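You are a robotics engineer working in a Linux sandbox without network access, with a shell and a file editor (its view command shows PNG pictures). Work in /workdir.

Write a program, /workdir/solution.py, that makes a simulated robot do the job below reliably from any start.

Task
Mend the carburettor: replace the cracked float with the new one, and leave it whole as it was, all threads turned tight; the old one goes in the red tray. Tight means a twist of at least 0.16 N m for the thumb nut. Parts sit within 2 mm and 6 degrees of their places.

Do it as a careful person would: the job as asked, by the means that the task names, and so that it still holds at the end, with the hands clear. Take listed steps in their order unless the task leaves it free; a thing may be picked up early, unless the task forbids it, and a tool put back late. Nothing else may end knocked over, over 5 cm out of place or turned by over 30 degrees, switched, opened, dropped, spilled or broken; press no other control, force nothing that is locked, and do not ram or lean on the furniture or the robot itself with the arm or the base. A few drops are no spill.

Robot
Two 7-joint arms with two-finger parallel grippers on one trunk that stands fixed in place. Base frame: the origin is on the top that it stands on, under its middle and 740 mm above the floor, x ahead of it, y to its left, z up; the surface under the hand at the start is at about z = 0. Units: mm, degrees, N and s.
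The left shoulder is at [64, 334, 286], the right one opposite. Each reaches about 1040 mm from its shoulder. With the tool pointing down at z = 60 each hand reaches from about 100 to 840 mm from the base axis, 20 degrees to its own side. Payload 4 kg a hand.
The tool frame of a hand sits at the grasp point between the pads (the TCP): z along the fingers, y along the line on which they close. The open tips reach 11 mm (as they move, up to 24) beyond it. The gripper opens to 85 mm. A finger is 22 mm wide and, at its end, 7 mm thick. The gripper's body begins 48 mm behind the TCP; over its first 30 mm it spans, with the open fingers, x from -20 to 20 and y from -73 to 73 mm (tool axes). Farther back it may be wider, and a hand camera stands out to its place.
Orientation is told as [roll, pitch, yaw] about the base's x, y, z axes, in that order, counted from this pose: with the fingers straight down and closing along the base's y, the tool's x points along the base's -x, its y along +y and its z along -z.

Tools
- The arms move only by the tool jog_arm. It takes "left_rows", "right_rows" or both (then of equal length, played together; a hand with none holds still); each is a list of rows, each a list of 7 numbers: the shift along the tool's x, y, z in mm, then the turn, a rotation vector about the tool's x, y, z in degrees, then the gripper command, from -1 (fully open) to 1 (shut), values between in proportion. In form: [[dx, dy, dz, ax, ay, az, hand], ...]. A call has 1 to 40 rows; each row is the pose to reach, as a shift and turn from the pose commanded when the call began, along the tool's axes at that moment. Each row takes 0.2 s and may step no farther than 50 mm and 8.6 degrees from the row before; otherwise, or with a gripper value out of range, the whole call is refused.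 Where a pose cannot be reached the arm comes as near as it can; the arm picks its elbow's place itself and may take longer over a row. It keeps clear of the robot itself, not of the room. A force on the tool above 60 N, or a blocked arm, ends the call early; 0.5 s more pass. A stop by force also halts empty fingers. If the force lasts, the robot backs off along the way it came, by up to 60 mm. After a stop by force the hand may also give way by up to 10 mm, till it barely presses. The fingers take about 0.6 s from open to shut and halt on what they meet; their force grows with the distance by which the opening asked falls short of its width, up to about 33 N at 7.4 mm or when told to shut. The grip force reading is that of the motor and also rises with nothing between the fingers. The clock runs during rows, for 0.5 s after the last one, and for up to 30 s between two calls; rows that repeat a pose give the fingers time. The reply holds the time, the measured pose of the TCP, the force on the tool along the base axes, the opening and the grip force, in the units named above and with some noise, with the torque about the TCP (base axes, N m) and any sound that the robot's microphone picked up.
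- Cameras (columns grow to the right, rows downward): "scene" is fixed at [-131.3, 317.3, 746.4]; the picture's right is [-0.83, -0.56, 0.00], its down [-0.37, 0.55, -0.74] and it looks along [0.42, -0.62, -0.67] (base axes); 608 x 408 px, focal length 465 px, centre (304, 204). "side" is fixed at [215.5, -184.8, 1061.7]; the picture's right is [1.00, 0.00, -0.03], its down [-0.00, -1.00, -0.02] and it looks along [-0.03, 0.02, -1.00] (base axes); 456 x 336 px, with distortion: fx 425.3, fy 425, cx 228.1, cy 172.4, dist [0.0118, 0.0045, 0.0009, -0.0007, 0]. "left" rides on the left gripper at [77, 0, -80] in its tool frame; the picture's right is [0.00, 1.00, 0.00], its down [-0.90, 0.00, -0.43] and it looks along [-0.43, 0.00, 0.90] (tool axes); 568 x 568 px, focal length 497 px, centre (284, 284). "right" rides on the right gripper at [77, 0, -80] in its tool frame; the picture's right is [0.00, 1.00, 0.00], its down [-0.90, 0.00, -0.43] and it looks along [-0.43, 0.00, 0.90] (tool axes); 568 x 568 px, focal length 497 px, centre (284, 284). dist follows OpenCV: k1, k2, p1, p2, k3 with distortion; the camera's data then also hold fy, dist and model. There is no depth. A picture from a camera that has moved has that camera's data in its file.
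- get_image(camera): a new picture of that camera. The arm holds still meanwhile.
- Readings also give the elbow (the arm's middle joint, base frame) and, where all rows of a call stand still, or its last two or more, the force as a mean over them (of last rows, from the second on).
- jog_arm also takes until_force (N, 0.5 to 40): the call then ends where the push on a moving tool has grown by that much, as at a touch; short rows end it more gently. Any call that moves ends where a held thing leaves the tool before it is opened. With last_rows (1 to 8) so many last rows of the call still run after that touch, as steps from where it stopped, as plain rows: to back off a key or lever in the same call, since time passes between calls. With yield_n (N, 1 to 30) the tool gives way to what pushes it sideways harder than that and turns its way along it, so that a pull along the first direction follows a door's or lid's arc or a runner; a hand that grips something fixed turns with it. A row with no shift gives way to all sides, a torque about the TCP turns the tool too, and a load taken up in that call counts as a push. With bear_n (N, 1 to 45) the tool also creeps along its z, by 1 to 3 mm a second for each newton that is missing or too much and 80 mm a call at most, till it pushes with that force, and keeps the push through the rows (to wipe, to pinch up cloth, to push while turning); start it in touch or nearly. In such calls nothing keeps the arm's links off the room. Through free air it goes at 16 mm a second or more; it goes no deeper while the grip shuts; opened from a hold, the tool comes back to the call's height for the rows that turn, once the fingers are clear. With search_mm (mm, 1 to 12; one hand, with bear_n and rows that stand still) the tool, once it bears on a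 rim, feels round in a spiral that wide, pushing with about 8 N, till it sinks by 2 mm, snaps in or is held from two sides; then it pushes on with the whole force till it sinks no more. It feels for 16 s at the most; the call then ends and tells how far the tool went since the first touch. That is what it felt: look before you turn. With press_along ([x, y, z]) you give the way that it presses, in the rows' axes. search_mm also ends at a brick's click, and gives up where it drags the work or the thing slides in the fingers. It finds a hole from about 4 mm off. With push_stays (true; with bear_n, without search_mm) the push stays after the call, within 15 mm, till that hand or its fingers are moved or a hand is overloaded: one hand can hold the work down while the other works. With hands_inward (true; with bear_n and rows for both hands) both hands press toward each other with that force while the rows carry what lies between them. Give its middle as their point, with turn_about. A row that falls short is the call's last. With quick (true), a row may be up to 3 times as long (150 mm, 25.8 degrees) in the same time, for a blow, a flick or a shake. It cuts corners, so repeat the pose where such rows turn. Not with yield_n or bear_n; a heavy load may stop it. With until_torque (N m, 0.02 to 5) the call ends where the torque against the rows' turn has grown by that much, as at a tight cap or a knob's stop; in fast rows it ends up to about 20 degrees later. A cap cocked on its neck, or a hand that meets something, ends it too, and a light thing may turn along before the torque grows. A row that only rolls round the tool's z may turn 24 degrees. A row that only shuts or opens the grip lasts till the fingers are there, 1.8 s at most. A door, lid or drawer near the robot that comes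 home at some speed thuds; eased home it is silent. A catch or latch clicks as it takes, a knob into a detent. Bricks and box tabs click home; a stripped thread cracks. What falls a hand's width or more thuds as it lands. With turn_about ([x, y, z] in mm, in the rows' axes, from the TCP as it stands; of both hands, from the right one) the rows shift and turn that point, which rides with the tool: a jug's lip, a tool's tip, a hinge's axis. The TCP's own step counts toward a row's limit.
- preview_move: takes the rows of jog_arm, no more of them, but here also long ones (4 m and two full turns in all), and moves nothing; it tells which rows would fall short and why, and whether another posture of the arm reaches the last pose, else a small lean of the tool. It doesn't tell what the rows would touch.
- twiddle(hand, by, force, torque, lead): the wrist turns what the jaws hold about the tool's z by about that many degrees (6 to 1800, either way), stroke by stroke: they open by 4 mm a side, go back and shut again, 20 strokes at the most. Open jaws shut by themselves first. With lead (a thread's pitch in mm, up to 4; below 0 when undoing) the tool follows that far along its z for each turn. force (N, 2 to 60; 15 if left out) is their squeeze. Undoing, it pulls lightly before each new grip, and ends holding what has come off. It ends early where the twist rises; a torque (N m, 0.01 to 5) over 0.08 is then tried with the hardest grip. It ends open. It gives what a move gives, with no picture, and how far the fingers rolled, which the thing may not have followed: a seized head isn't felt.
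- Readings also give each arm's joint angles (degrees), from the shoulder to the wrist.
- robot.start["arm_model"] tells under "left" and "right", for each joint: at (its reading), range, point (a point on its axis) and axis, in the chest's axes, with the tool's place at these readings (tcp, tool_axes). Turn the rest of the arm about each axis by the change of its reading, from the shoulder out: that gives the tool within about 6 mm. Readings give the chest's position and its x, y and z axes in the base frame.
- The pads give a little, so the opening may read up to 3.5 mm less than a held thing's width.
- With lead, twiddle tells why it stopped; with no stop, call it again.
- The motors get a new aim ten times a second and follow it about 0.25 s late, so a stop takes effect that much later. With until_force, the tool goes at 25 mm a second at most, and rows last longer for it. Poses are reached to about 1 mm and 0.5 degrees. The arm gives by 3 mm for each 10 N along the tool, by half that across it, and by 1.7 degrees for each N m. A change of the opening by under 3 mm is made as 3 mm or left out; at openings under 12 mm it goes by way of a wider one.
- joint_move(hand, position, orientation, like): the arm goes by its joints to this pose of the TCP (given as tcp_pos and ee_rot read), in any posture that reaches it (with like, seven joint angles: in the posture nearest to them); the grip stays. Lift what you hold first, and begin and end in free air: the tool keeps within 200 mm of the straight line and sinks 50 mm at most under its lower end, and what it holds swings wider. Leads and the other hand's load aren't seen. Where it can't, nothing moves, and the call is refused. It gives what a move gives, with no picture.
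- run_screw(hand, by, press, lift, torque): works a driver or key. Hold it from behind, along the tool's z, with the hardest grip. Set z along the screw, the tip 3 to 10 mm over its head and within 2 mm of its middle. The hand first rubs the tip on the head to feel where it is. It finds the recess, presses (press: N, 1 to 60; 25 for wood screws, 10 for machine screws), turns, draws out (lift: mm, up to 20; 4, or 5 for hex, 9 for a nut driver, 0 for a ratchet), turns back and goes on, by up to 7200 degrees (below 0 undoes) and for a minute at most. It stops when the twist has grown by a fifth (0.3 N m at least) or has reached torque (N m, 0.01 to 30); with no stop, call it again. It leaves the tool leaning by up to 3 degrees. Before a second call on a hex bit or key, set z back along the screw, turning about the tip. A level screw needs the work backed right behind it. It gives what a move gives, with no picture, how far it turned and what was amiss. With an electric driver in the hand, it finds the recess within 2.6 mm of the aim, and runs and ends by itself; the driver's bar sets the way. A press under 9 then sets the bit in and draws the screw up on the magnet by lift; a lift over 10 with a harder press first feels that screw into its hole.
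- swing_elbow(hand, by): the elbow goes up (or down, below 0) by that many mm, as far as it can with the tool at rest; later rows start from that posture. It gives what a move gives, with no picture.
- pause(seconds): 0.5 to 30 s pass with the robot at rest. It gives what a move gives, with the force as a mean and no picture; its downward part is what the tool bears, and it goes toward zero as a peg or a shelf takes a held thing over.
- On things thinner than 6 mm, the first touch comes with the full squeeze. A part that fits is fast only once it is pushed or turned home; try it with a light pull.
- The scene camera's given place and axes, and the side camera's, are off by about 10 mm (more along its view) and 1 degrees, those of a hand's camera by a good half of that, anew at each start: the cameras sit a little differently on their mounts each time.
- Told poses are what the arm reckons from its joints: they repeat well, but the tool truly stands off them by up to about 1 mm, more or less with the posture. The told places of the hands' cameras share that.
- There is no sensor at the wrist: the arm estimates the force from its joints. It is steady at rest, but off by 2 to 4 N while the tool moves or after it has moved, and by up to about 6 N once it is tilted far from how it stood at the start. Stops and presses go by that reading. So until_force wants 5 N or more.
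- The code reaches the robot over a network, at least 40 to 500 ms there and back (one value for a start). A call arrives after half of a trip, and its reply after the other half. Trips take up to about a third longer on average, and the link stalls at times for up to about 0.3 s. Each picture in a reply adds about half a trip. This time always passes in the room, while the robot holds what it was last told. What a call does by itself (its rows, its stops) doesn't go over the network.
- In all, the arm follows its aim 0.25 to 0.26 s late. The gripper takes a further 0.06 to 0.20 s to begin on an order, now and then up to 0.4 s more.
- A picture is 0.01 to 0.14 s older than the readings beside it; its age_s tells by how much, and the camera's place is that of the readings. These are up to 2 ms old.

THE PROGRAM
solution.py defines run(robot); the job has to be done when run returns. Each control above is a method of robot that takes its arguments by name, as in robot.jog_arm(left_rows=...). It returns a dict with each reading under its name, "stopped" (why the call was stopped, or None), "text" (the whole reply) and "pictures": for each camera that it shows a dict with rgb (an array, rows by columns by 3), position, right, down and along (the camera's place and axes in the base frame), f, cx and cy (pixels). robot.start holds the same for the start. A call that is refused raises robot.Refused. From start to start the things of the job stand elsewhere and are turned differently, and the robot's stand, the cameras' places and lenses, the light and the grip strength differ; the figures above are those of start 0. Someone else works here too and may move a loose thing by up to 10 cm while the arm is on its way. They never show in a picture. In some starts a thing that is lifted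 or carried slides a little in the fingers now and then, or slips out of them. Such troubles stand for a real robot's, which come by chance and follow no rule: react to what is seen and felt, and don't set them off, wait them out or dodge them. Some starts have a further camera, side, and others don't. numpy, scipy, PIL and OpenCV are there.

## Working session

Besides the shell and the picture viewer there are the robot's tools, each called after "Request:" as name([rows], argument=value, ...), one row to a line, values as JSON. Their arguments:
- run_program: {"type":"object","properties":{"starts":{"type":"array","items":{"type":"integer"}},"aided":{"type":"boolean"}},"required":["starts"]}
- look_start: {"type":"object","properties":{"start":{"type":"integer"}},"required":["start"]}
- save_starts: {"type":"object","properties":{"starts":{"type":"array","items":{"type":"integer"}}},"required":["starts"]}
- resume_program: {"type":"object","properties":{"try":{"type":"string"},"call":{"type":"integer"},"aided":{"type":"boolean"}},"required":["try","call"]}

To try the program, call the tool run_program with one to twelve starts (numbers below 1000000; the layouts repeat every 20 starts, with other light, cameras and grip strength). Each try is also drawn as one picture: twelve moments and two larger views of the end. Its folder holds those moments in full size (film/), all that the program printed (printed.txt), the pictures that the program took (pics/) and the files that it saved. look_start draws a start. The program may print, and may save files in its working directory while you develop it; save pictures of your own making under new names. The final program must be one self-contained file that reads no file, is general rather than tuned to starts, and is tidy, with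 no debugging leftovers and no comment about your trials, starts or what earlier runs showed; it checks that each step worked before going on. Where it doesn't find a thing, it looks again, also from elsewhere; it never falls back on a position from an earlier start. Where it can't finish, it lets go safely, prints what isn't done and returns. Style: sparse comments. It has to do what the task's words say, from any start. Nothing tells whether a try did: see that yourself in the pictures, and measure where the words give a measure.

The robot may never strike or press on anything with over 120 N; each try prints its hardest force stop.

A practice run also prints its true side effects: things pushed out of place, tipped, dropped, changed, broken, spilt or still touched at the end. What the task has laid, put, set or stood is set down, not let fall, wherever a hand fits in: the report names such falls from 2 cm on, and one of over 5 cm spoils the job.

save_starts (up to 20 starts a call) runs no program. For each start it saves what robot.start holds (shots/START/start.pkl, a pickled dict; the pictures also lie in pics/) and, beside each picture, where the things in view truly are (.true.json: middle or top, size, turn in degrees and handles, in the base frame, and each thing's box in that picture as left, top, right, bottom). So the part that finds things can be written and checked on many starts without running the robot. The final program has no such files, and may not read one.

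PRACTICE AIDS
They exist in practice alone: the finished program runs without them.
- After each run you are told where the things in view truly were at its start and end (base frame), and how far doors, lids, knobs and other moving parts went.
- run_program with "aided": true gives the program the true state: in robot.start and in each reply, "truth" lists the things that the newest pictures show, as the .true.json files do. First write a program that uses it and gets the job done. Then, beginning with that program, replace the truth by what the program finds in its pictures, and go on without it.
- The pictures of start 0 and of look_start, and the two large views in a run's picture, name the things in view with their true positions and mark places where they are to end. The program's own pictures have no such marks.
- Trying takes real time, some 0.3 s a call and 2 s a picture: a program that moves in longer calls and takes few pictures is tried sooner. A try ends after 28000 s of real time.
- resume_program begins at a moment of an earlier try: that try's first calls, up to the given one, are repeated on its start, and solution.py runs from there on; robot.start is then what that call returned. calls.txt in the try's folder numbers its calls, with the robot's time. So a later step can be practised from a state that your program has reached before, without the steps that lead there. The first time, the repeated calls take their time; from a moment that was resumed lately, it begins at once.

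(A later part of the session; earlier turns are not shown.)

```bash
cd /workdir; sed -n 1,400p dev/p4_job.py
```

```text
# ---------------------------------------------------------------- the job

STROKE, TIGHT = 210.0, 0.19
SEATED = NUT.seat + 1.5  # the most that the camera may read for a nut that is down
PADS, TIPS = 18 * UP, 24 * UP
NUDGES = np.vstack([np.zeros((2, 3)), hoop([1.1], 0, 4), hoop([2.2], 0, 7)])


def find_leaflet(views, carb):
    """The leaflet stands near the carburettor and faces it."""
    places, found = carb + lattice(440, 15), []
    for yaw in np.arange(0, 360, 9):
        before, aside, _ = ((carb - places) @ spin(UP * yaw)).T
        found += match(views, LEAFLET_PATTERN, places[(before > 40) & (before < 330) & (abs(aside) < 330)], (yaw,))
    likeliest = sorted(found, key=lambda m: m.score)[-4:]
    return max((sharpen(views, LEAFLET_PATTERN, m, 30, 9) for m in likeliest), key=lambda m: m.score)


def thickest(places):
    """The place that has the most others within one view."""
    return places[np.argmax(np.sum(cdist(places, places) < 200, 1))]


def studs(place, yaw):
    return [at(place, NUT.seat) + sign * STUD * toward(yaw) for sign in (1, -1)]


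def adjust(sightings, mount, carb):
    """The camera mount and the carburettor's place that explain sightings of the nuts best, and how many fit."""
    def misfit(x):
        nuts, errors = studs(x[6:8], x[8]), []
        for view, k, pixel in sightings:
            view.remount(x[:6])
            errors.append((view.project(nuts[k]) - pixel) * np.linalg.norm(nuts[k] - view.eye) / view.f)
        return np.concatenate([np.ravel(errors) / 0.2, x[:6] / [5, 5, 12, 0.6, 0.6, 0.6]])

    best = least_squares(misfit, [*mount, *carb.place[:2], carb.yaw], loss="soft_l1")
    agreeing = np.sum(np.linalg.norm(best.fun[:-6].reshape(-1, 2), axis=1) < 5)
    return best.x[:6], Match(at(best.x[6:], 0), best.x[8], agreeing)


class Hold(NamedTuple):
    """A part's top and axes in the tool frame, and the hand's pitch at the grip."""
    offset: np.ndarray
    turn: np.ndarray
    pitch: float

    @property
    def level(self):
        """The pitch at which the part would be upright."""
        return float(np.degrees(np.arctan2(self.turn[0, 2], -self.turn[2, 2])))


class Part:
    def __init__(self, name, kind):
        self.name, self.kind = name, kind
        self.top, self.axes = None, np.eye(3)  # as last seen; no top while it is held or lost
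        self.seat, self.seat_yaw = None, 0.0  # its top when fitted with the hand's heading there, and its own
        self.hold = None  # from its first grip on

    def stand(self, top, yaw=0.0):
        self.top, self.axes = top, spin(UP * yaw)

    @property
    def upright(self):
        return self.axes[2, 2] > 0.99

    @property
    def foot(self):
        return at(self.kind.middle(self.top, self.axes), self.top[2] - self.kind.below(self.axes))

    @property
    def line(self):
        """The heading that a grip must have, give or take half a turn; None if any will do."""
        if self.kind is COVER and abs(self.axes[2, 2]) > 0.82:
            return bearing(self.axes[:, 0])
        return bearing(self.axes[:, 2]) if abs(self.axes[2, 2]) < 0.99 else None

    @property
    def on_seat(self):
        if self.top is None:
            return False
        return self.upright and apart(self.top, self.seat.p) < 4 and self.top[2] > self.kind.seat - 4

    @property
    def posts(self):
        if self.top is None:
            return []
        kind, foot = self.kind, self.foot
        span = self.top[2] + np.max(kind.shell @ self.axes[2]) + 4, foot[2]
        if kind is COVER and self.upright:
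            return [(*(self.top + self.axes[:, 0] * x)[:2], radius, *span) for radius, _, _, x in kind.barrels]
        return [(*foot[:2], kind.extent, *span)]

    def held_at(self, pose):
        return Hold((self.top - pose.p) @ pose.axes * [1, 0, 1], pose.axes.T @ self.axes, pose.pitch)

    def righting(self, hold):
        """The pitch at which to set it down: turned toward upright if that gets it over, else as it was taken."""
        kind, tilt = self.kind, hold.level - hold.pitch
        pitch = float(np.clip(hold.pitch + np.clip(tilt, -kind.flip - 20, kind.flip + 20), *kind.pitches))
        return pitch if abs(pitch - hold.pitch) >= min(abs(tilt) - 15, kind.flip) else hold.pitch


class Job:
    def __init__(self, robot):
        self.robot = robot
        self.arms = [Arm(robot, side) for side in ("left", "right")]
        self.arm, self.held, self.carb, self.refused = None, None, None, []
        self.mount, self.table, self.scene_shift = np.zeros(6), None, np.zeros(3)
        self.nuts = [Part("first nut", NUT), Part("second nut", NUT)]
        self.cover, self.ring = Part("cover", COVER), Part("baffle ring", RING)
        self.old, self.new = Part("cracked float", OLD_FLOAT), Part("new float", NEW_FLOAT)
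        self.room = Room([arm.shoulder for arm in self.arms], [*self.nuts, self.cover, self.ring, self.old, self.new])

    def steps(self):
        yield "find the carburettor", self.survey
        for part in (*self.nuts, self.cover, self.ring):
            yield f"take off the {part.name}", partial(self.bring, part, self.lay_aside)
        yield "put the cracked float in the tray", partial(self.bring, self.old, self.lay_in_tray)
        for part in (self.new, self.ring, self.cover, *self.nuts):
            yield f"fit the {part.name}", partial(self.bring, part, self.fit)
        for nut in self.nuts:
            yield f"tighten the {nut.name}", partial(self.tighten, nut)

    # ------------------------------------------------------------ getting about

    def route(self, goal):
        """The lowest way across to the goal that keeps the hand and its load clear; None if there is none."""
        arm, hand = self.arm, hand_balls(max(self.arm.width, self.arm.opening))
        if self.held:
            load = self.held.hold.offset + self.held.kind.shell[::3] @ self.held.hold.turn.T
            hand = np.vstack([hand, balls(load, 4)])

        def clearance(pose):
            return self.room.clearances(arm.body(pose, hand)).min()

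        lowest = max(arm.pose.p[2], goal.p[2])
        for level in (lowest, *np.arange(lowest + 10, 400, 10)):
            ends = arm.pose.level(level), goal.level(level)
            needed = min(12, *(clearance(pose.level(max(level, 290))) - 3 for pose in ends))
            for across in arm.ways(*ends):
                if all(clearance(pose) >= needed for pose in across) and all(
                        clearance(pose) >= needed for pose in in_steps(across, 16)):
                    return [pose if arm.reaches(pose) else arm.leaning(pose.p, arm.twist(pose)) for pose in across]
        return None

    def travel(self, goal):
        """Go to the goal; False, with a note to avoid it, if the arm does not get there."""
        arm = self.arm
        for _ in range(2):
            across = self.route(goal)
            if across and arm.move(across[0], *across, across[-1], goal):
                if np.linalg.norm(arm.p - goal.p) > 3:
                    arm.settle()
                return True
            if across and arm.state["stopped"]:
                raise Trouble("the arm met something on its way")
            if "other arm" in arm.state["text"]:
                self.park(50)
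            arm.straighten(np.clip(self.carb - arm.p, -110, 110))
        self.refused.append(goal)
        return False

    def roomiest(self, spot, target, hand, worth=None, part=None, line=None, needed=3, under=False):
        """The best pose that puts a point of the tool frame on the target; None where the hand has no room."""
        arm, out, (low, high) = self.arm, self.arm.outward(target), (part.kind if part else NUT).pitches
        twists = range(-150, 151, 15) if line is None else wrap(line - out + np.array([0, 180]))
        best, best_rate = None, -np.inf
        for twist, pitch in itertools.product(twists, sorted({low, high, *range(-40, high, 5)}, key=abs)):
            pose = aimed(spot, target, out + twist, pitch)
            awkward = 0.02 * abs(twist) + 0.3 * abs(pitch) + 0.3 * max(-pitch, 0) + 18 * bool(pitch)
            rate = (worth(pose) if worth else 0) - awkward
            if rate + 25 > best_rate and abs(twist) < 165 and arm.reaches_down(pose):
                gaps = self.room.leeways(arm.body(pose, hand), part, under)
                rate += min(gaps.min(), 25) + 10 * np.minimum(gaps - 4, 0).sum()
                rate -= 1000 * sum(map(pose.resembles, self.refused))
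                if gaps.min() > needed and rate > best_rate:
                    best, best_rate = pose, rate
        return best

    # ------------------------------------------------------------ looking

    def look(self):
        self.arm.rest()
        return View(self.robot.get_image(camera=self.arm.side)["pictures"][self.arm.side], self.mount, self.table)

    def look_at(self, point, distance, worth=None):
        """A view of the point from this distance or, for want of room, a greater one; None if there is none."""
        arm = self.arm
        for more in (0, 0, 60, 120):
            pose = self.roomiest(arm.camera + arm.gaze * (distance + more), point, hand_balls(arm.width), worth)
            if pose and self.travel(pose):
                return self.look()
        return None

    def overlook(self, place):
        """A wide view from over everything on the table, which also extends the map; None if there is none."""
        station = self.room.station(place, self.arm.shoulder)
        view = self.look_at(station, 430, lambda pose: 0 if pose.p[2] > LEAFLET[2] + 30 else -np.inf)
        if view:
            view.blank(self.arm.body(self.arm.pose, finger_balls(self.arm.width)))
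            self.room.map([view])
        return view

    def scene(self, picture=None):
        view = View(picture or self.robot.get_image(camera="scene")["pictures"]["scene"])
        view.eye = view.eye + self.scene_shift
        for arm in self.arms:
            view.blank(arm.links())
        return view

    def park(self, swing):
        """Hold the idle hand up near its shoulder, swung outward by this angle."""
        idle, = (arm for arm in self.arms if arm is not self.arm)
        rest = at(idle.shoulder + toward(np.sign(idle.shoulder[1]) * swing) * 270, 430)
        heading = idle.outward(rest) + np.clip(idle.twist(idle.pose), -140, 140)
        idle.move(idle.pose.level(max(idle.p[2], 350)), Pose(rest, heading))
        self.room.idle_arm = np.vstack([idle.links(), idle.body(idle.pose, hand_balls(85))])

    def engage(self, cost):
        """Pick the working arm and park the other; False if that changes nothing."""
        arm = min(self.arms, key=cost)
        if arm is self.arm:
            return False
        self.arm = arm
        self.park(5)
        arm.straighten()
        return True

    def circle(self, place, z):
        """Views from over a place with the wrist turned three ways."""
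        twists = np.array([1, 0, -1]) * np.copysign(100, self.arm.twist(self.arm.pose))
        views = [self.look() for twist in twists if self.travel(self.arm.leaning(at(place, z), twist))]
        if not views:
            raise Trouble("the hand does not get over the carburettor")
        return views

    def lookouts(self):
        """Views in which to seek the carburettor: the first scene, then with each hand over the table in turn."""
        yield View(self.robot.start["pictures"]["scene"])
        for arm in self.arms:
            self.carb = np.array([420, 0.4 * arm.shoulder[1], 0])
            self.engage(lambda other: other is not arm)
            yield from [*self.circle(self.carb, 350), self.scene()]

    def find_carburettor(self):
        """Its rough place, and the views from above that bear it out."""
        places = TABLE[(TABLE[:, 0] > 0) & (cdist(TABLE, self.room.bases[1:]).min(1) < 700)]
        for view in self.lookouts():
            for guess in match([view], CARB_PATTERN, places, HALF_TURN, 3):
                guess = sharpen([view], CARB_PATTERN, guess, 9, 15)
                if guess.score < 1.5:
                    continue
                self.carb = guess.place
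                self.engage(lambda arm: apart(arm.shoulder, self.carb))
                views = self.circle(self.carb, 310)
                carb = seek(views, CARB_PATTERN, self.carb + lattice(110, 7))
                if carb.score > 1.6:
                    return carb, views
        raise Trouble("the carburettor is not to be seen")

    def survey(self):
        picture = self.robot.start["pictures"]["scene"]
        first = self.scene(picture)
        carb, views = self.find_carburettor()
        in_scene = seek([View(picture)], CARB_PATTERN, carb.place + lattice(110, 7))
        if in_scene.score > 1.5:
            self.scene_shift = carb.place - in_scene.place
            first.eye = first.eye + self.scene_shift
        self.room.leaflet = foot, facing, _ = find_leaflet([*views, first, self.scene()], carb.place)
        if self.engage(lambda arm: apart(arm.shoulder, carb.place) - 0.3 * (arm.shoulder - foot) @ toward(facing)):
            views = self.circle(carb.place, 310)
        self.table = np.median([view.table for view in views], 0)
        carb = self.calibrate(carb, views)
        self.room.map([*views, first, self.scene()])
        self.trace_leaflet(views)
        self.chart(carb, [*views, first, self.scene()])

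    def trace_leaflet(self, views):
        """Fit its edges from over both its ends; where they are not borne out, seek it afresh in wider views."""
        for _ in range(3):
            foot, facing, _ = self.room.leaflet
            ends = (self.overlook(foot + toward(facing + side) * LEAFLET[0] / 2) for side in (90, -90))
            views = views + [view for view in ends if view]
            for reach, swing in ((70, 12), (15, 3)):
                self.room.leaflet = sharpen(views, LEAFLET_EDGES, self.room.leaflet, reach, swing)
            if self.room.leaflet.score > 0.45:
                return
            views = self.circle(self.carb, 400)
            self.room.leaflet = find_leaflet(views, self.carb)

    def calibrate(self, guess, high_views):
        """Work out both the camera's mount and the carburettor's place from views of its nuts."""
        for z in (205, 235, 195):
            views, carb, mount = high_views + self.circle(guess.place, z), guess, np.zeros(6)
            for reach in (14, 2):
                sightings = []
                for view in views:
                    view.remount(mount)
                    expected = carb if reach < 10 else sharpen([view], CARB_PATTERN, guess, 18, 6)
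                    for k, nut in enumerate(studs(expected.place, expected.yaw)):
                        fit = view.locate(NUT, nut, np.eye(3), lattice(reach, 0.6), FREE)
                        if fit.support > 0.5:
                            sightings.append((view, k, view.project(fit.top)))
                mount, carb = adjust(sightings, mount, carb)
            if carb.score >= 8:
                self.mount = mount
                return carb
        raise Trouble("the carburettor's nuts are not to be made out")

    def chart(self, carb, views):
        """Note the seats of the parts, the free table, the tray and the new float."""
        arm, room, self.carb = self.arm, self.room, carb.place
        heading = arm.outward(self.carb) + wrap(carb.yaw - arm.outward(self.carb), 180)
        for nut, top in zip(self.nuts, studs(self.carb, carb.yaw)):
            nut.top, nut.seat = top, Pose(top, arm.outward(top) + STROKE / 2)
        for part in (self.cover, self.ring, self.old):
            part.stand(at(self.carb, part.kind.seat), heading)
            part.seat, part.seat_yaw = Pose(part.top, heading), heading
        self.new.seat = self.old.seat
        room.add_carburettor(carb)
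        places = room.open_places(TABLE)
        tray = seek(views, TRAY_PATTERN, places)
        flat = part_patterns(NEW_FLOAT)[0][0]
        spare = sharpen(views, flat, match(views, flat, places)[0], 6, 0)
        room.tray = tray if tray.score > 0.3 else None
        self.new.top = at(spare.place, NEW_FLOAT.height) if spare.score > 0.5 else None

    def measure(self, part, reach):
        """Fit an upright part near the place where it was last seen; False if it is not there."""
        fit = self.look().locate(part.kind, part.top, part.axes, lattice(reach, 0.5), FLAT)
        if fit.support > 0.42:
            part.top, part.axes = fit.top, fit.axes
        return fit.support > 0.42

    def gauge(self, nut):
        """Measure the height of a nut on its stud; False if it is not there."""
        fit = self.look().locate(NUT, at(nut.seat.p, nut.top[2]), np.eye(3), lattice(4, 0.25, UP), RISE)
        if fit.support > 0.4:
            nut.top = fit.top
        return fit.support > 0.4

    def hunt(self, patterns, near, known=(), perches=()):
        """Places that have the thing's colours: near its last place, where the scene shows them, then all over."""
        unseen = TABLE[np.linalg.norm(TABLE - at(self.arm.shoulder, 0), axis=1) < 950]
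        place, tried = at(near, 0), []
        for widely in (False, True) * 15:
            view, distance = self.overlook(place), np.linalg.norm(unseen - place, axis=1)
            hidden, found, fresh = distance > 70, [], []
            if view:
                hidden &= (distance > 260) | (view.colours(unseen) != COLOURS.index("table"))
                view.blank(known)
                around = self.room.grounded(self.room.open_places(place + lattice(270, 3.5)))
                for pattern, yaws in patterns:
                    found += match([view], pattern, around, yaws, 4)
                    found += [match([view], pattern, at(self.carb, z) + lattice(48, 2), yaws)[0] for z in perches]
            for spot, _, score in sorted(found, key=lambda m: -m.score):
                if score > 0.62 and sum(np.linalg.norm(spot - other) < 14 for other in tried + fresh) < 2:
                    tried.append(spot)
                    fresh.append(spot)
                    yield spot
            unseen = unseen[hidden]
            left, scene = self.room.open_places(unseen), self.scene()
            if not len(left):
                return
            scene.blank(known, 8)
            hint = max((match([scene], pattern, left, yaws)[0] for pattern, yaws in patterns), key=lambda m: m.score)
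            if hint.score > 0.8:
                place = hint.place
            else:
                place = thickest(left[::9]) if widely else min(left, key=partial(apart, near))

    def identify(self, kind, place):
        """The part at this place, if it is plain in one view or borne out by views from two sides; else None."""
        middle, views, headings, likely = place + UP * kind.height / 2, [], [], []

        def worth(pose):
            sight = middle - np.outer((45, 70, 95, 120), pose.axes @ self.arm.gaze)
            return 2 * min(self.room.gap(sight).min(), 0) - 40 * sum(abs(wrap(pose.heading - h)) < 70 for h in headings)

        def joint(fit, own):
            seconded = max((view.bears_out(kind, fit) for view in views if view is not own), default=0)
            return fit._replace(support=(fit.support + seconded) / 2)

        for _ in range(3):
            view = self.look_at(middle, max(220, 9 * kind.extent), worth)
            if view is None or any(abs(wrap(self.arm.pose.heading - other)) < 25 for other in headings):
                break
            views.append(view)
            headings.append(self.arm.pose.heading)
            view.blank(self.room.twins(kind))
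            fits = view.recognise(kind, place)
            if fits[0].support > 0.8:
                return fits[0]
            if fits[0].support < 0.35 and not likely:
                break
            likely += [(fit, view) for fit in fits[:4] if fit.support > 0.45]
```

```bash
cd /workdir; sed -n 400,790p dev/p4_job.py
```

```text
            likely += [(fit, view) for fit in fits[:4] if fit.support > 0.45]
            best = max(itertools.starmap(joint, likely), key=lambda fit: fit.support, default=None)
            if best and best.support > 0.59:
                return best
        return None

    def find(self, part):
        """Search for a part, however it lies, on the table, in the tray or on the carburettor."""
        last, part.top = [] if part.top is None else [part.foot], None
        perches = [GASKET] + [other.top[2] for other in (self.old, self.new, self.cover) if other.on_seat]
        known = self.room.clutter() + self.room.twins(part.kind)
        elsewhere = self.hunt(part_patterns(part.kind), last[0] if last else self.arm.p, known, perches)
        for place in itertools.chain(last, elsewhere):
            fit = self.identify(part.kind, place)
            if fit:
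                part.top, part.axes = fit.top, fit.axes
                return
        raise Trouble(f"the {part.name} is not to be found")

    def see_tray(self, view, near):
        found = seek([view], TRAY_PATTERN, near + lattice(40, 6))
        if found.score > 0.8:
            self.room.tray = found
        return found.score > 0.8

    def find_tray(self):
        for place in self.hunt([(TRAY_PATTERN, HALF_TURN)], self.room.tray.place if self.room.tray else self.carb):
            view = self.look_at(place, 330)
            if view and self.see_tray(view, place):
                return
        raise Trouble("the tray is not to be found")

    def in_hand(self, part):
        """The held part as the camera sees it; None if it has tipped or slid too far in the fingers."""
        view, arm, kind = self.look(), self.arm, part.kind
        top, axes = arm.p + arm.axes @ part.hold.offset, arm.axes @ part.hold.turn
        along_pads = lattice(10, 0.5, arm.axes[:, 0], arm.axes[:, 2])
        free = view.locate(kind, top, axes, along_pads, [*FREE, about(arm.axes[:, 1])])
        slide = free.top[2] - top[2]
        flat = view.locate(kind, top + UP * slide * (abs(slide) > 1.2), axes, lattice(5, 0.5), FLAT)
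        tipped = np.linalg.norm(turn_of(free.axes @ flat.axes.T)) > 4 and free.support > flat.support
        return None if flat.support < 0.42 or tipped or abs(slide) > 6 else flat

    # ------------------------------------------------------------ taking

    def bring(self, part, put):
        self.refused = []
        for _ in range(14):
            try:
                if self.take(part) and put(part):
                    return
            except Slipped:
                self.held, part.top = None, None
                self.arm.open_to(part.kind.opening)
                self.find(part)
                if part is self.cover and put == self.fit:
                    self.restore_ring()
        raise Trouble(f"the {part.name} could not be brought to its place")

    def restore_ring(self):
        """Fit the ring again if the falling cover has knocked it off."""
        if self.cover.foot[2] > 40:
            self.bring(self.cover, self.lay_aside)
        self.find(self.ring)
        if not self.ring.on_seat:
            self.bring(self.ring, self.fit)

    def grip_pose(self, part):
        """How to take a part, so that it can be turned back if it has fallen over; None if there is no room."""
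        def worth(pose):
            return 2 * abs(part.righting(part.held_at(pose)) - pose.pitch)

        if part.on_seat:
            return Pose(part.top + UP * part.kind.grip, part.seat.heading)
        hand = np.vstack([hand_balls(part.kind.opening), finger_balls(2 * part.kind.radius)])
        return self.roomiest(PADS, self.pads_place(part), hand, worth, part, part.line, -10)

    def pads_place(self, part):
        return part.foot + UP * (part.kind.height + part.kind.grip) - PADS

    def realigned(self, grip, part):
        turn = 0.0 if part.line is None else wrap(part.line - grip.heading, 180)
        return aimed(PADS, self.pads_place(part), grip.heading + turn, grip.pitch)

    def headroom(self, pose, part):
        """The lift over a pose at a part from which on the hand has to feel its way down."""
        hand = hand_balls(self.arm.opening)
        for lift in UP * np.arange(HOVER, 150, 15)[:, None]:
            if part.on_seat or self.room.clearances(self.arm.body(pose.shifted(lift), hand), part).min() > 0:
                return lift
        return UP * HOVER

    def dislodge(self, part, from_above):
        """Get a part out of a tight corner with the shut fingertips: press on it and draw, or push it from beside."""
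        arm, room, kind, foot = self.arm, self.room, part.kind, part.foot
        hand, under = hand_balls(0), apart(foot, self.carb) < 66 and foot[2] < 50
        if under:
            hand = np.vstack([hand, hand - [0, 0, 2 * HOVER, 0]])

        def room_along(stroke):
            return room.leeways(balls(np.linspace(foot, foot + stroke, 9), 0), part, under)

        def worth(pose):
            return 5 * np.minimum(room.leeways(arm.body(pose.shifted(stroke), hand), part, under), 0).sum()

        ways, here, behind = hoop([1], 0, 24), room_along(0).min(), kind.extent + 14
        free = [way for way in ways if not from_above and room_along(-way * behind).min() > min(10, here - 3)
                and room_along(way * 35).min() > min(kind.radius, here) - 3]
        way = max(free or ways, key=lambda way: room_along(way * 35).sum())
        if free:
            start, stroke = foot - way * behind, way * (40 + kind.extent - kind.radius)
        else:
            start, stroke = 2 * kind.middle(part.top, part.axes) - foot, way * 35
        arm.open_to(0.0)
        needed = min(-5, room.gap(start[None], part, under)[0] - 20)
        pose = self.roomiest(TIPS, start, hand, worth, part, None, needed, under)
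        if pose:
            hover = -2 * HOVER * pose.axes[:, 2] if under else self.headroom(pose, part) + UP * kind.radius
            if self.travel(pose.shifted(hover + UP * 7)):
                if arm.feel(pose.p[2] + 7, 6, hover) and not free:
                    arm.feel(pose.p[2] - (start - foot)[2], 6)
                if arm.p[2] < pose.p[2] + 12:
                    arm.move(arm.pose.shifted(stroke), step=4, until_force=15)
                arm.move(arm.pose.level(pose.p[2] + hover[2], hover))
                part.top = None
            self.refused.append(pose)
        arm.open_to(kind.opening)
        self.find(part)

    def descend(self, grip, part):
        """Bring the open fingers down round a part, looking again on the way; False if they do not get there."""
        arm, hover = self.arm, self.headroom(grip, part)
        if not self.travel(grip.shifted(hover)) or part.upright and not self.measure(part, 5 if part.on_seat else 14):
            return False
        grip = self.realigned(grip, part)
        arm.move(grip.shifted(hover))
        there = arm.feel(grip.p[2], 10)
        if there and part.upright and abs(grip.pitch) < 1:
            if self.measure(part, 4):
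                arm.move(self.realigned(grip, part))
            else:
                there = part.on_seat
        if there:
            arm.settle()
        else:
            arm.move(grip.shifted(hover))
        return there

    def reach(self, part):
        arm, misses, from_above = self.arm, 0, itertools.cycle((True, False))
        if arm.opening != part.kind.opening:
            if apart(arm.p, self.carb) < 70:
                arm.move(arm.pose.level(max(arm.pose.p[2], 170)))
            arm.open_to(part.kind.opening)
        if part.top is None or not part.upright:
            self.find(part)
        for _ in range(10):
            grip, before = self.grip_pose(part), part.foot
            if grip is None or misses >= 2 and not part.on_seat:
                self.dislodge(part, next(from_above))
                misses = 0
            elif self.descend(grip, part):
                return
            else:
                self.find(part)
                if apart(before, part.foot) < 8:
                    self.refused.append(grip)
                    misses += 1
        raise Trouble(f"the fingers do not get round the {part.name}")

    def take(self, part):
        arm, kind = self.arm, part.kind
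        self.reach(part)
        if part.hold is None and part.on_seat:
            part.seat, part.seat_yaw = Pose(part.top, arm.pose.heading), bearing(part.axes[:, 0])
            if part is self.ring:
                self.new.seat = part.seat.level(NEW_FLOAT.seat)
        if kind is NUT and part.on_seat:
            self.unscrew(part)
        else:
            part.hold = part.held_at(arm.pose._replace(p=arm.p))
            if not arm.shut(kind):
                return False
        if part.on_seat and not arm.feel(kind.seat + kind.grip + kind.lead + 6, 18):
            arm.feel(part.top[2] + kind.grip, 8)
            arm.open_to(kind.opening)
            return False
        self.held, part.top = part, None
        return True

    def unscrew(self, nut):
        """Undo the nut stroke by stroke, till a light pull lifts it."""
        arm = self.arm
        nut.hold = Hold(UP * NUT.grip, FLIP, 0.0)
        for _ in range(26):
            arm.roll(STROKE, arm.pose.p[2] - nut.top[2] - NUT.grip)
            if not arm.shut(NUT):
                break
            arm.roll(-STROKE, -STROKE / 360)
            if nut.top[2] > NUT.seat + 4 and arm.feel(arm.pose.p[2] + 7, 7):
                return
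            arm.open_to(NUT.opening)
            if not self.gauge(nut):
                nut.top = nut.top + UP * STROKE / 360
        raise Trouble(f"the {nut.name} does not come off")

    # ------------------------------------------------------------ putting down

    def resting(self, part, pose, floor):
        """The pose lowered till the held part, or else the fingertips, would touch the floor."""
        drop = part.kind.below(pose.axes @ part.hold.turn) - pose.axes[2] @ part.hold.offset
        return pose.level(floor + max(drop, TIPS[2]))

    def set_down(self, part, pose, floor):
        """Lower the held part till it stands, and let go; False if it meets something higher up."""
        arm, kind, rest = self.arm, part.kind, self.resting(part, pose, floor)
        arm.feel(rest.p[2] - 6, 6)
        down = arm.p[2] < rest.p[2] + 13
        if down:
            arm.open_to(kind.opening)
            self.held, part.top, part.axes = None, arm.p + arm.axes @ part.hold.offset, arm.axes @ part.hold.turn
            if abs(pose.pitch - part.hold.level) < 30:
                part.stand(at(part.top, floor + kind.height), bearing(part.axes[:, 0]))
        arm.move(rest.shifted(UP * HOVER))
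        return down

    def free_spots(self, part, pitches):
        """Places and headings, nearest to the carburettor first, at which the hand has room for all these pitches."""
        arm, room, kind, hand = self.arm, self.room, part.kind, hand_balls(part.kind.opening)
        places = room.bare[room.gap(room.bare) > kind.extent + 35]
        places = places[np.argsort(np.linalg.norm(places - self.carb, axis=1))]
        for place, twist in itertools.product(places, (0, 45, -45, 90, -90, 135, -135) if any(pitches) else (0,)):
            heading, target = arm.outward(place) + twist, at(place, kind.height + kind.grip) - PADS
            poses = (aimed(PADS, target, heading, pitch) for pitch in (0.0, *pitches))
            if arm.reaches(Pose(at(place, 190), heading)) and all(
                    arm.reaches_down(pose) and room.leeways(arm.body(pose, hand)).min() > 18 for pose in poses):
                yield aimed(PADS, target, heading, pitches[0])

    def lay_aside(self, part):
        """Set the held part on a free stretch of table, turning it back if it had fallen over."""
        hold, pitch, refused = part.hold, part.righting(part.hold), []
        plans = [[pitch], [hold.pitch]]
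        if abs(pitch - hold.level) >= 30 and abs(pitch - hold.pitch) < 120:
            plans = [[pitch, regrip] for regrip in sorted(part.kind.pitches, reverse=bool(pitch > hold.level))] + plans
        for spot in itertools.chain(*(self.free_spots(part, pitches) for pitches in plans)):
            if all(apart(spot.p, other.p) > 70 for other in refused):
                pose = self.resting(part, spot, 0.0)
                if self.travel(pose.shifted(UP * HOVER)) and self.set_down(part, pose, 0.0):
                    if part.upright and (abs(spot.pitch - hold.pitch) > 5 or not self.measure(part, 14)):
                        self.find(part)
                    return True
                refused.append(spot)
        raise Trouble(f"there is no free place for the {part.name}")

    def lay_in_tray(self, part):
        kind = part.kind
        if not self.room.tray:
            self.find_tray()
        for _ in range(5):
            place = self.room.tray.place
            pose = self.roomiest(PADS, at(place, TRAY_FLOOR + kind.height + kind.grip) - PADS, hand_balls(kind.opening))
            if pose is None:
                raise Trouble("there is no room at the tray")
            if abs(part.hold.level) > 2:
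                self.lay_aside(part)
                return False
            if not self.travel(pose.shifted(UP * (HOVER + 10))):
                continue
            if not self.see_tray(self.look(), place):
                self.find_tray()
            elif apart(place, self.room.tray.place) < 7 and self.set_down(part, pose, TRAY_FLOOR):
                return self.in_tray(part)
        raise Trouble("the float could not be lowered into the tray")

    def in_tray(self, part):
        self.travel(self.arm.pose.level(130))
        if not self.see_tray(self.look(), self.room.tray.place):
            self.find_tray()
        if not (part.upright and self.measure(part, 16)):
            self.find(part)
        inside = abs((part.top - self.room.tray.place) @ spin(UP * self.room.tray.yaw))[:2]
        return part.upright and bool(np.all(inside < np.array(TRAY[:2]) / 2 - 12))

    # ------------------------------------------------------------ fitting

    def fit(self, part):
        """Lower the held part onto its post or stud; False if it has to be taken again."""
        arm, kind = self.arm, part.kind
        above = kind.seat + kind.grip + kind.lead + 20
        if abs(part.hold.level) < 2 and abs(part.hold.pitch) < 2 and self.travel(part.seat.level(above)):
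            for nudge in NUDGES:
                seen = self.in_hand(part)
                if seen is None:
                    break
                turn = wrap(part.seat_yaw - bearing(seen.axes[:, 0]), 180) if kind is COVER else 0.0
                home = Pose(part.seat.p - spin(UP * turn) @ (seen.top - arm.p) + nudge, arm.pose.heading + turn)
                clear = home.p[2] + kind.lead + 3
                arm.move(home.level(max(arm.pose.p[2], clear)))
                if not arm.feel(clear, 8):
                    break
                arm.settle()
                arm.feel(home.p[2] - 2, 10)
                if kind is NUT and arm.p[2] < home.p[2] + kind.lead - 1.3 and self.start_thread():
                    return self.run_down(part, arm.p[2] - home.p[2])
                if kind is not NUT and arm.p[2] < home.p[2] + 3:
                    return self.leave_seated(part)
                arm.feel(clear, 18)
                arm.move(Pose(at(home.p, clear), part.seat.heading))
            arm.feel(above, 18)
        self.lay_aside(part)
        self.find(part)
        return False

    def leave_seated(self, part):
        self.arm.open_to(part.kind.opening)
        self.held = None
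        part.stand(part.seat.p, part.seat_yaw)
        self.arm.move(self.arm.pose.shifted(UP * 25))
        return self.measure(part, 4) and apart(part.top, part.seat.p) < 2

    def start_thread(self):
        """Turn the nut onto its stud, and try it with a light pull."""
        arm = self.arm
        arm.move(arm.pose.shifted(-0.7 * UP))
        arm.roll(STROKE, STROKE / 360)
        return not arm.feel(arm.pose.p[2] + 6, 7)

    def run_down(self, nut, height):
        """Screw the nut on from this height over its seat, till it is down."""
        arm, seated = self.arm, 0
        self.held = None
        nut.stand(nut.seat.p + UP * height)
        for _ in range(24):
            arm.open_to(NUT.opening)
            arm.roll(-STROKE)
            if not self.gauge(nut):
                nut.top = at(nut.top, max(nut.top[2] - STROKE / 360, NUT.seat))
            seated += nut.top[2] < SEATED
            if seated == 4:
                return True
            arm.move(nut.seat.level(nut.top[2] + NUT.grip))
            if not arm.shut(NUT):
                break
            arm.roll(STROKE, min(STROKE / 360, nut.top[2] - NUT.seat))
        raise Trouble(f"the {nut.name} does not go down its stud")

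    def tighten(self, nut):
        arm = self.arm
        for _ in range(4):
            self.reach(nut)
            arm.call("twiddle", hand=arm.side, by=120, force=20, lead=1.0, torque=TIGHT)
            tight = "rose to the torque" in arm.state["text"]
            arm.sync()
            arm.move(nut.seat.level(NUT.seat + NUT.grip))
            if tight and self.gauge(nut) and nut.top[2] < SEATED:
                return
        raise Trouble(f"the {nut.name} does not come tight")

    def withdraw(self):
        """Set down what is still held, and lift the open hand clear."""
        arm = self.arm
        if self.held:
            with suppress(Trouble, Slipped, self.robot.Refused):
                self.lay_aside(self.held)
        if arm.load:
            with suppress(Slipped):
                arm.feel(arm.load.height + arm.load.grip - 3, 6)
            arm.open_to(min(arm.width + 14, 85))
        arm.move(arm.pose.shifted(UP * HOVER), arm.leaning(at(arm.p, max(arm.p[2] + HOVER, 300)), arm.twist(arm.pose)))


def run(robot):
    job = Job(robot)
    steps = list(job.steps())
    try:
        while steps:
            _, step = steps[0]
            step()
            steps.pop(0)
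        print("The float is replaced and both nuts are tight.")
    except Exception as trouble:
        print(f"Stopped: {trouble}. Not done: " + "; ".join(name for name, _ in steps))
    if job.arm:
        job.withdraw()
```

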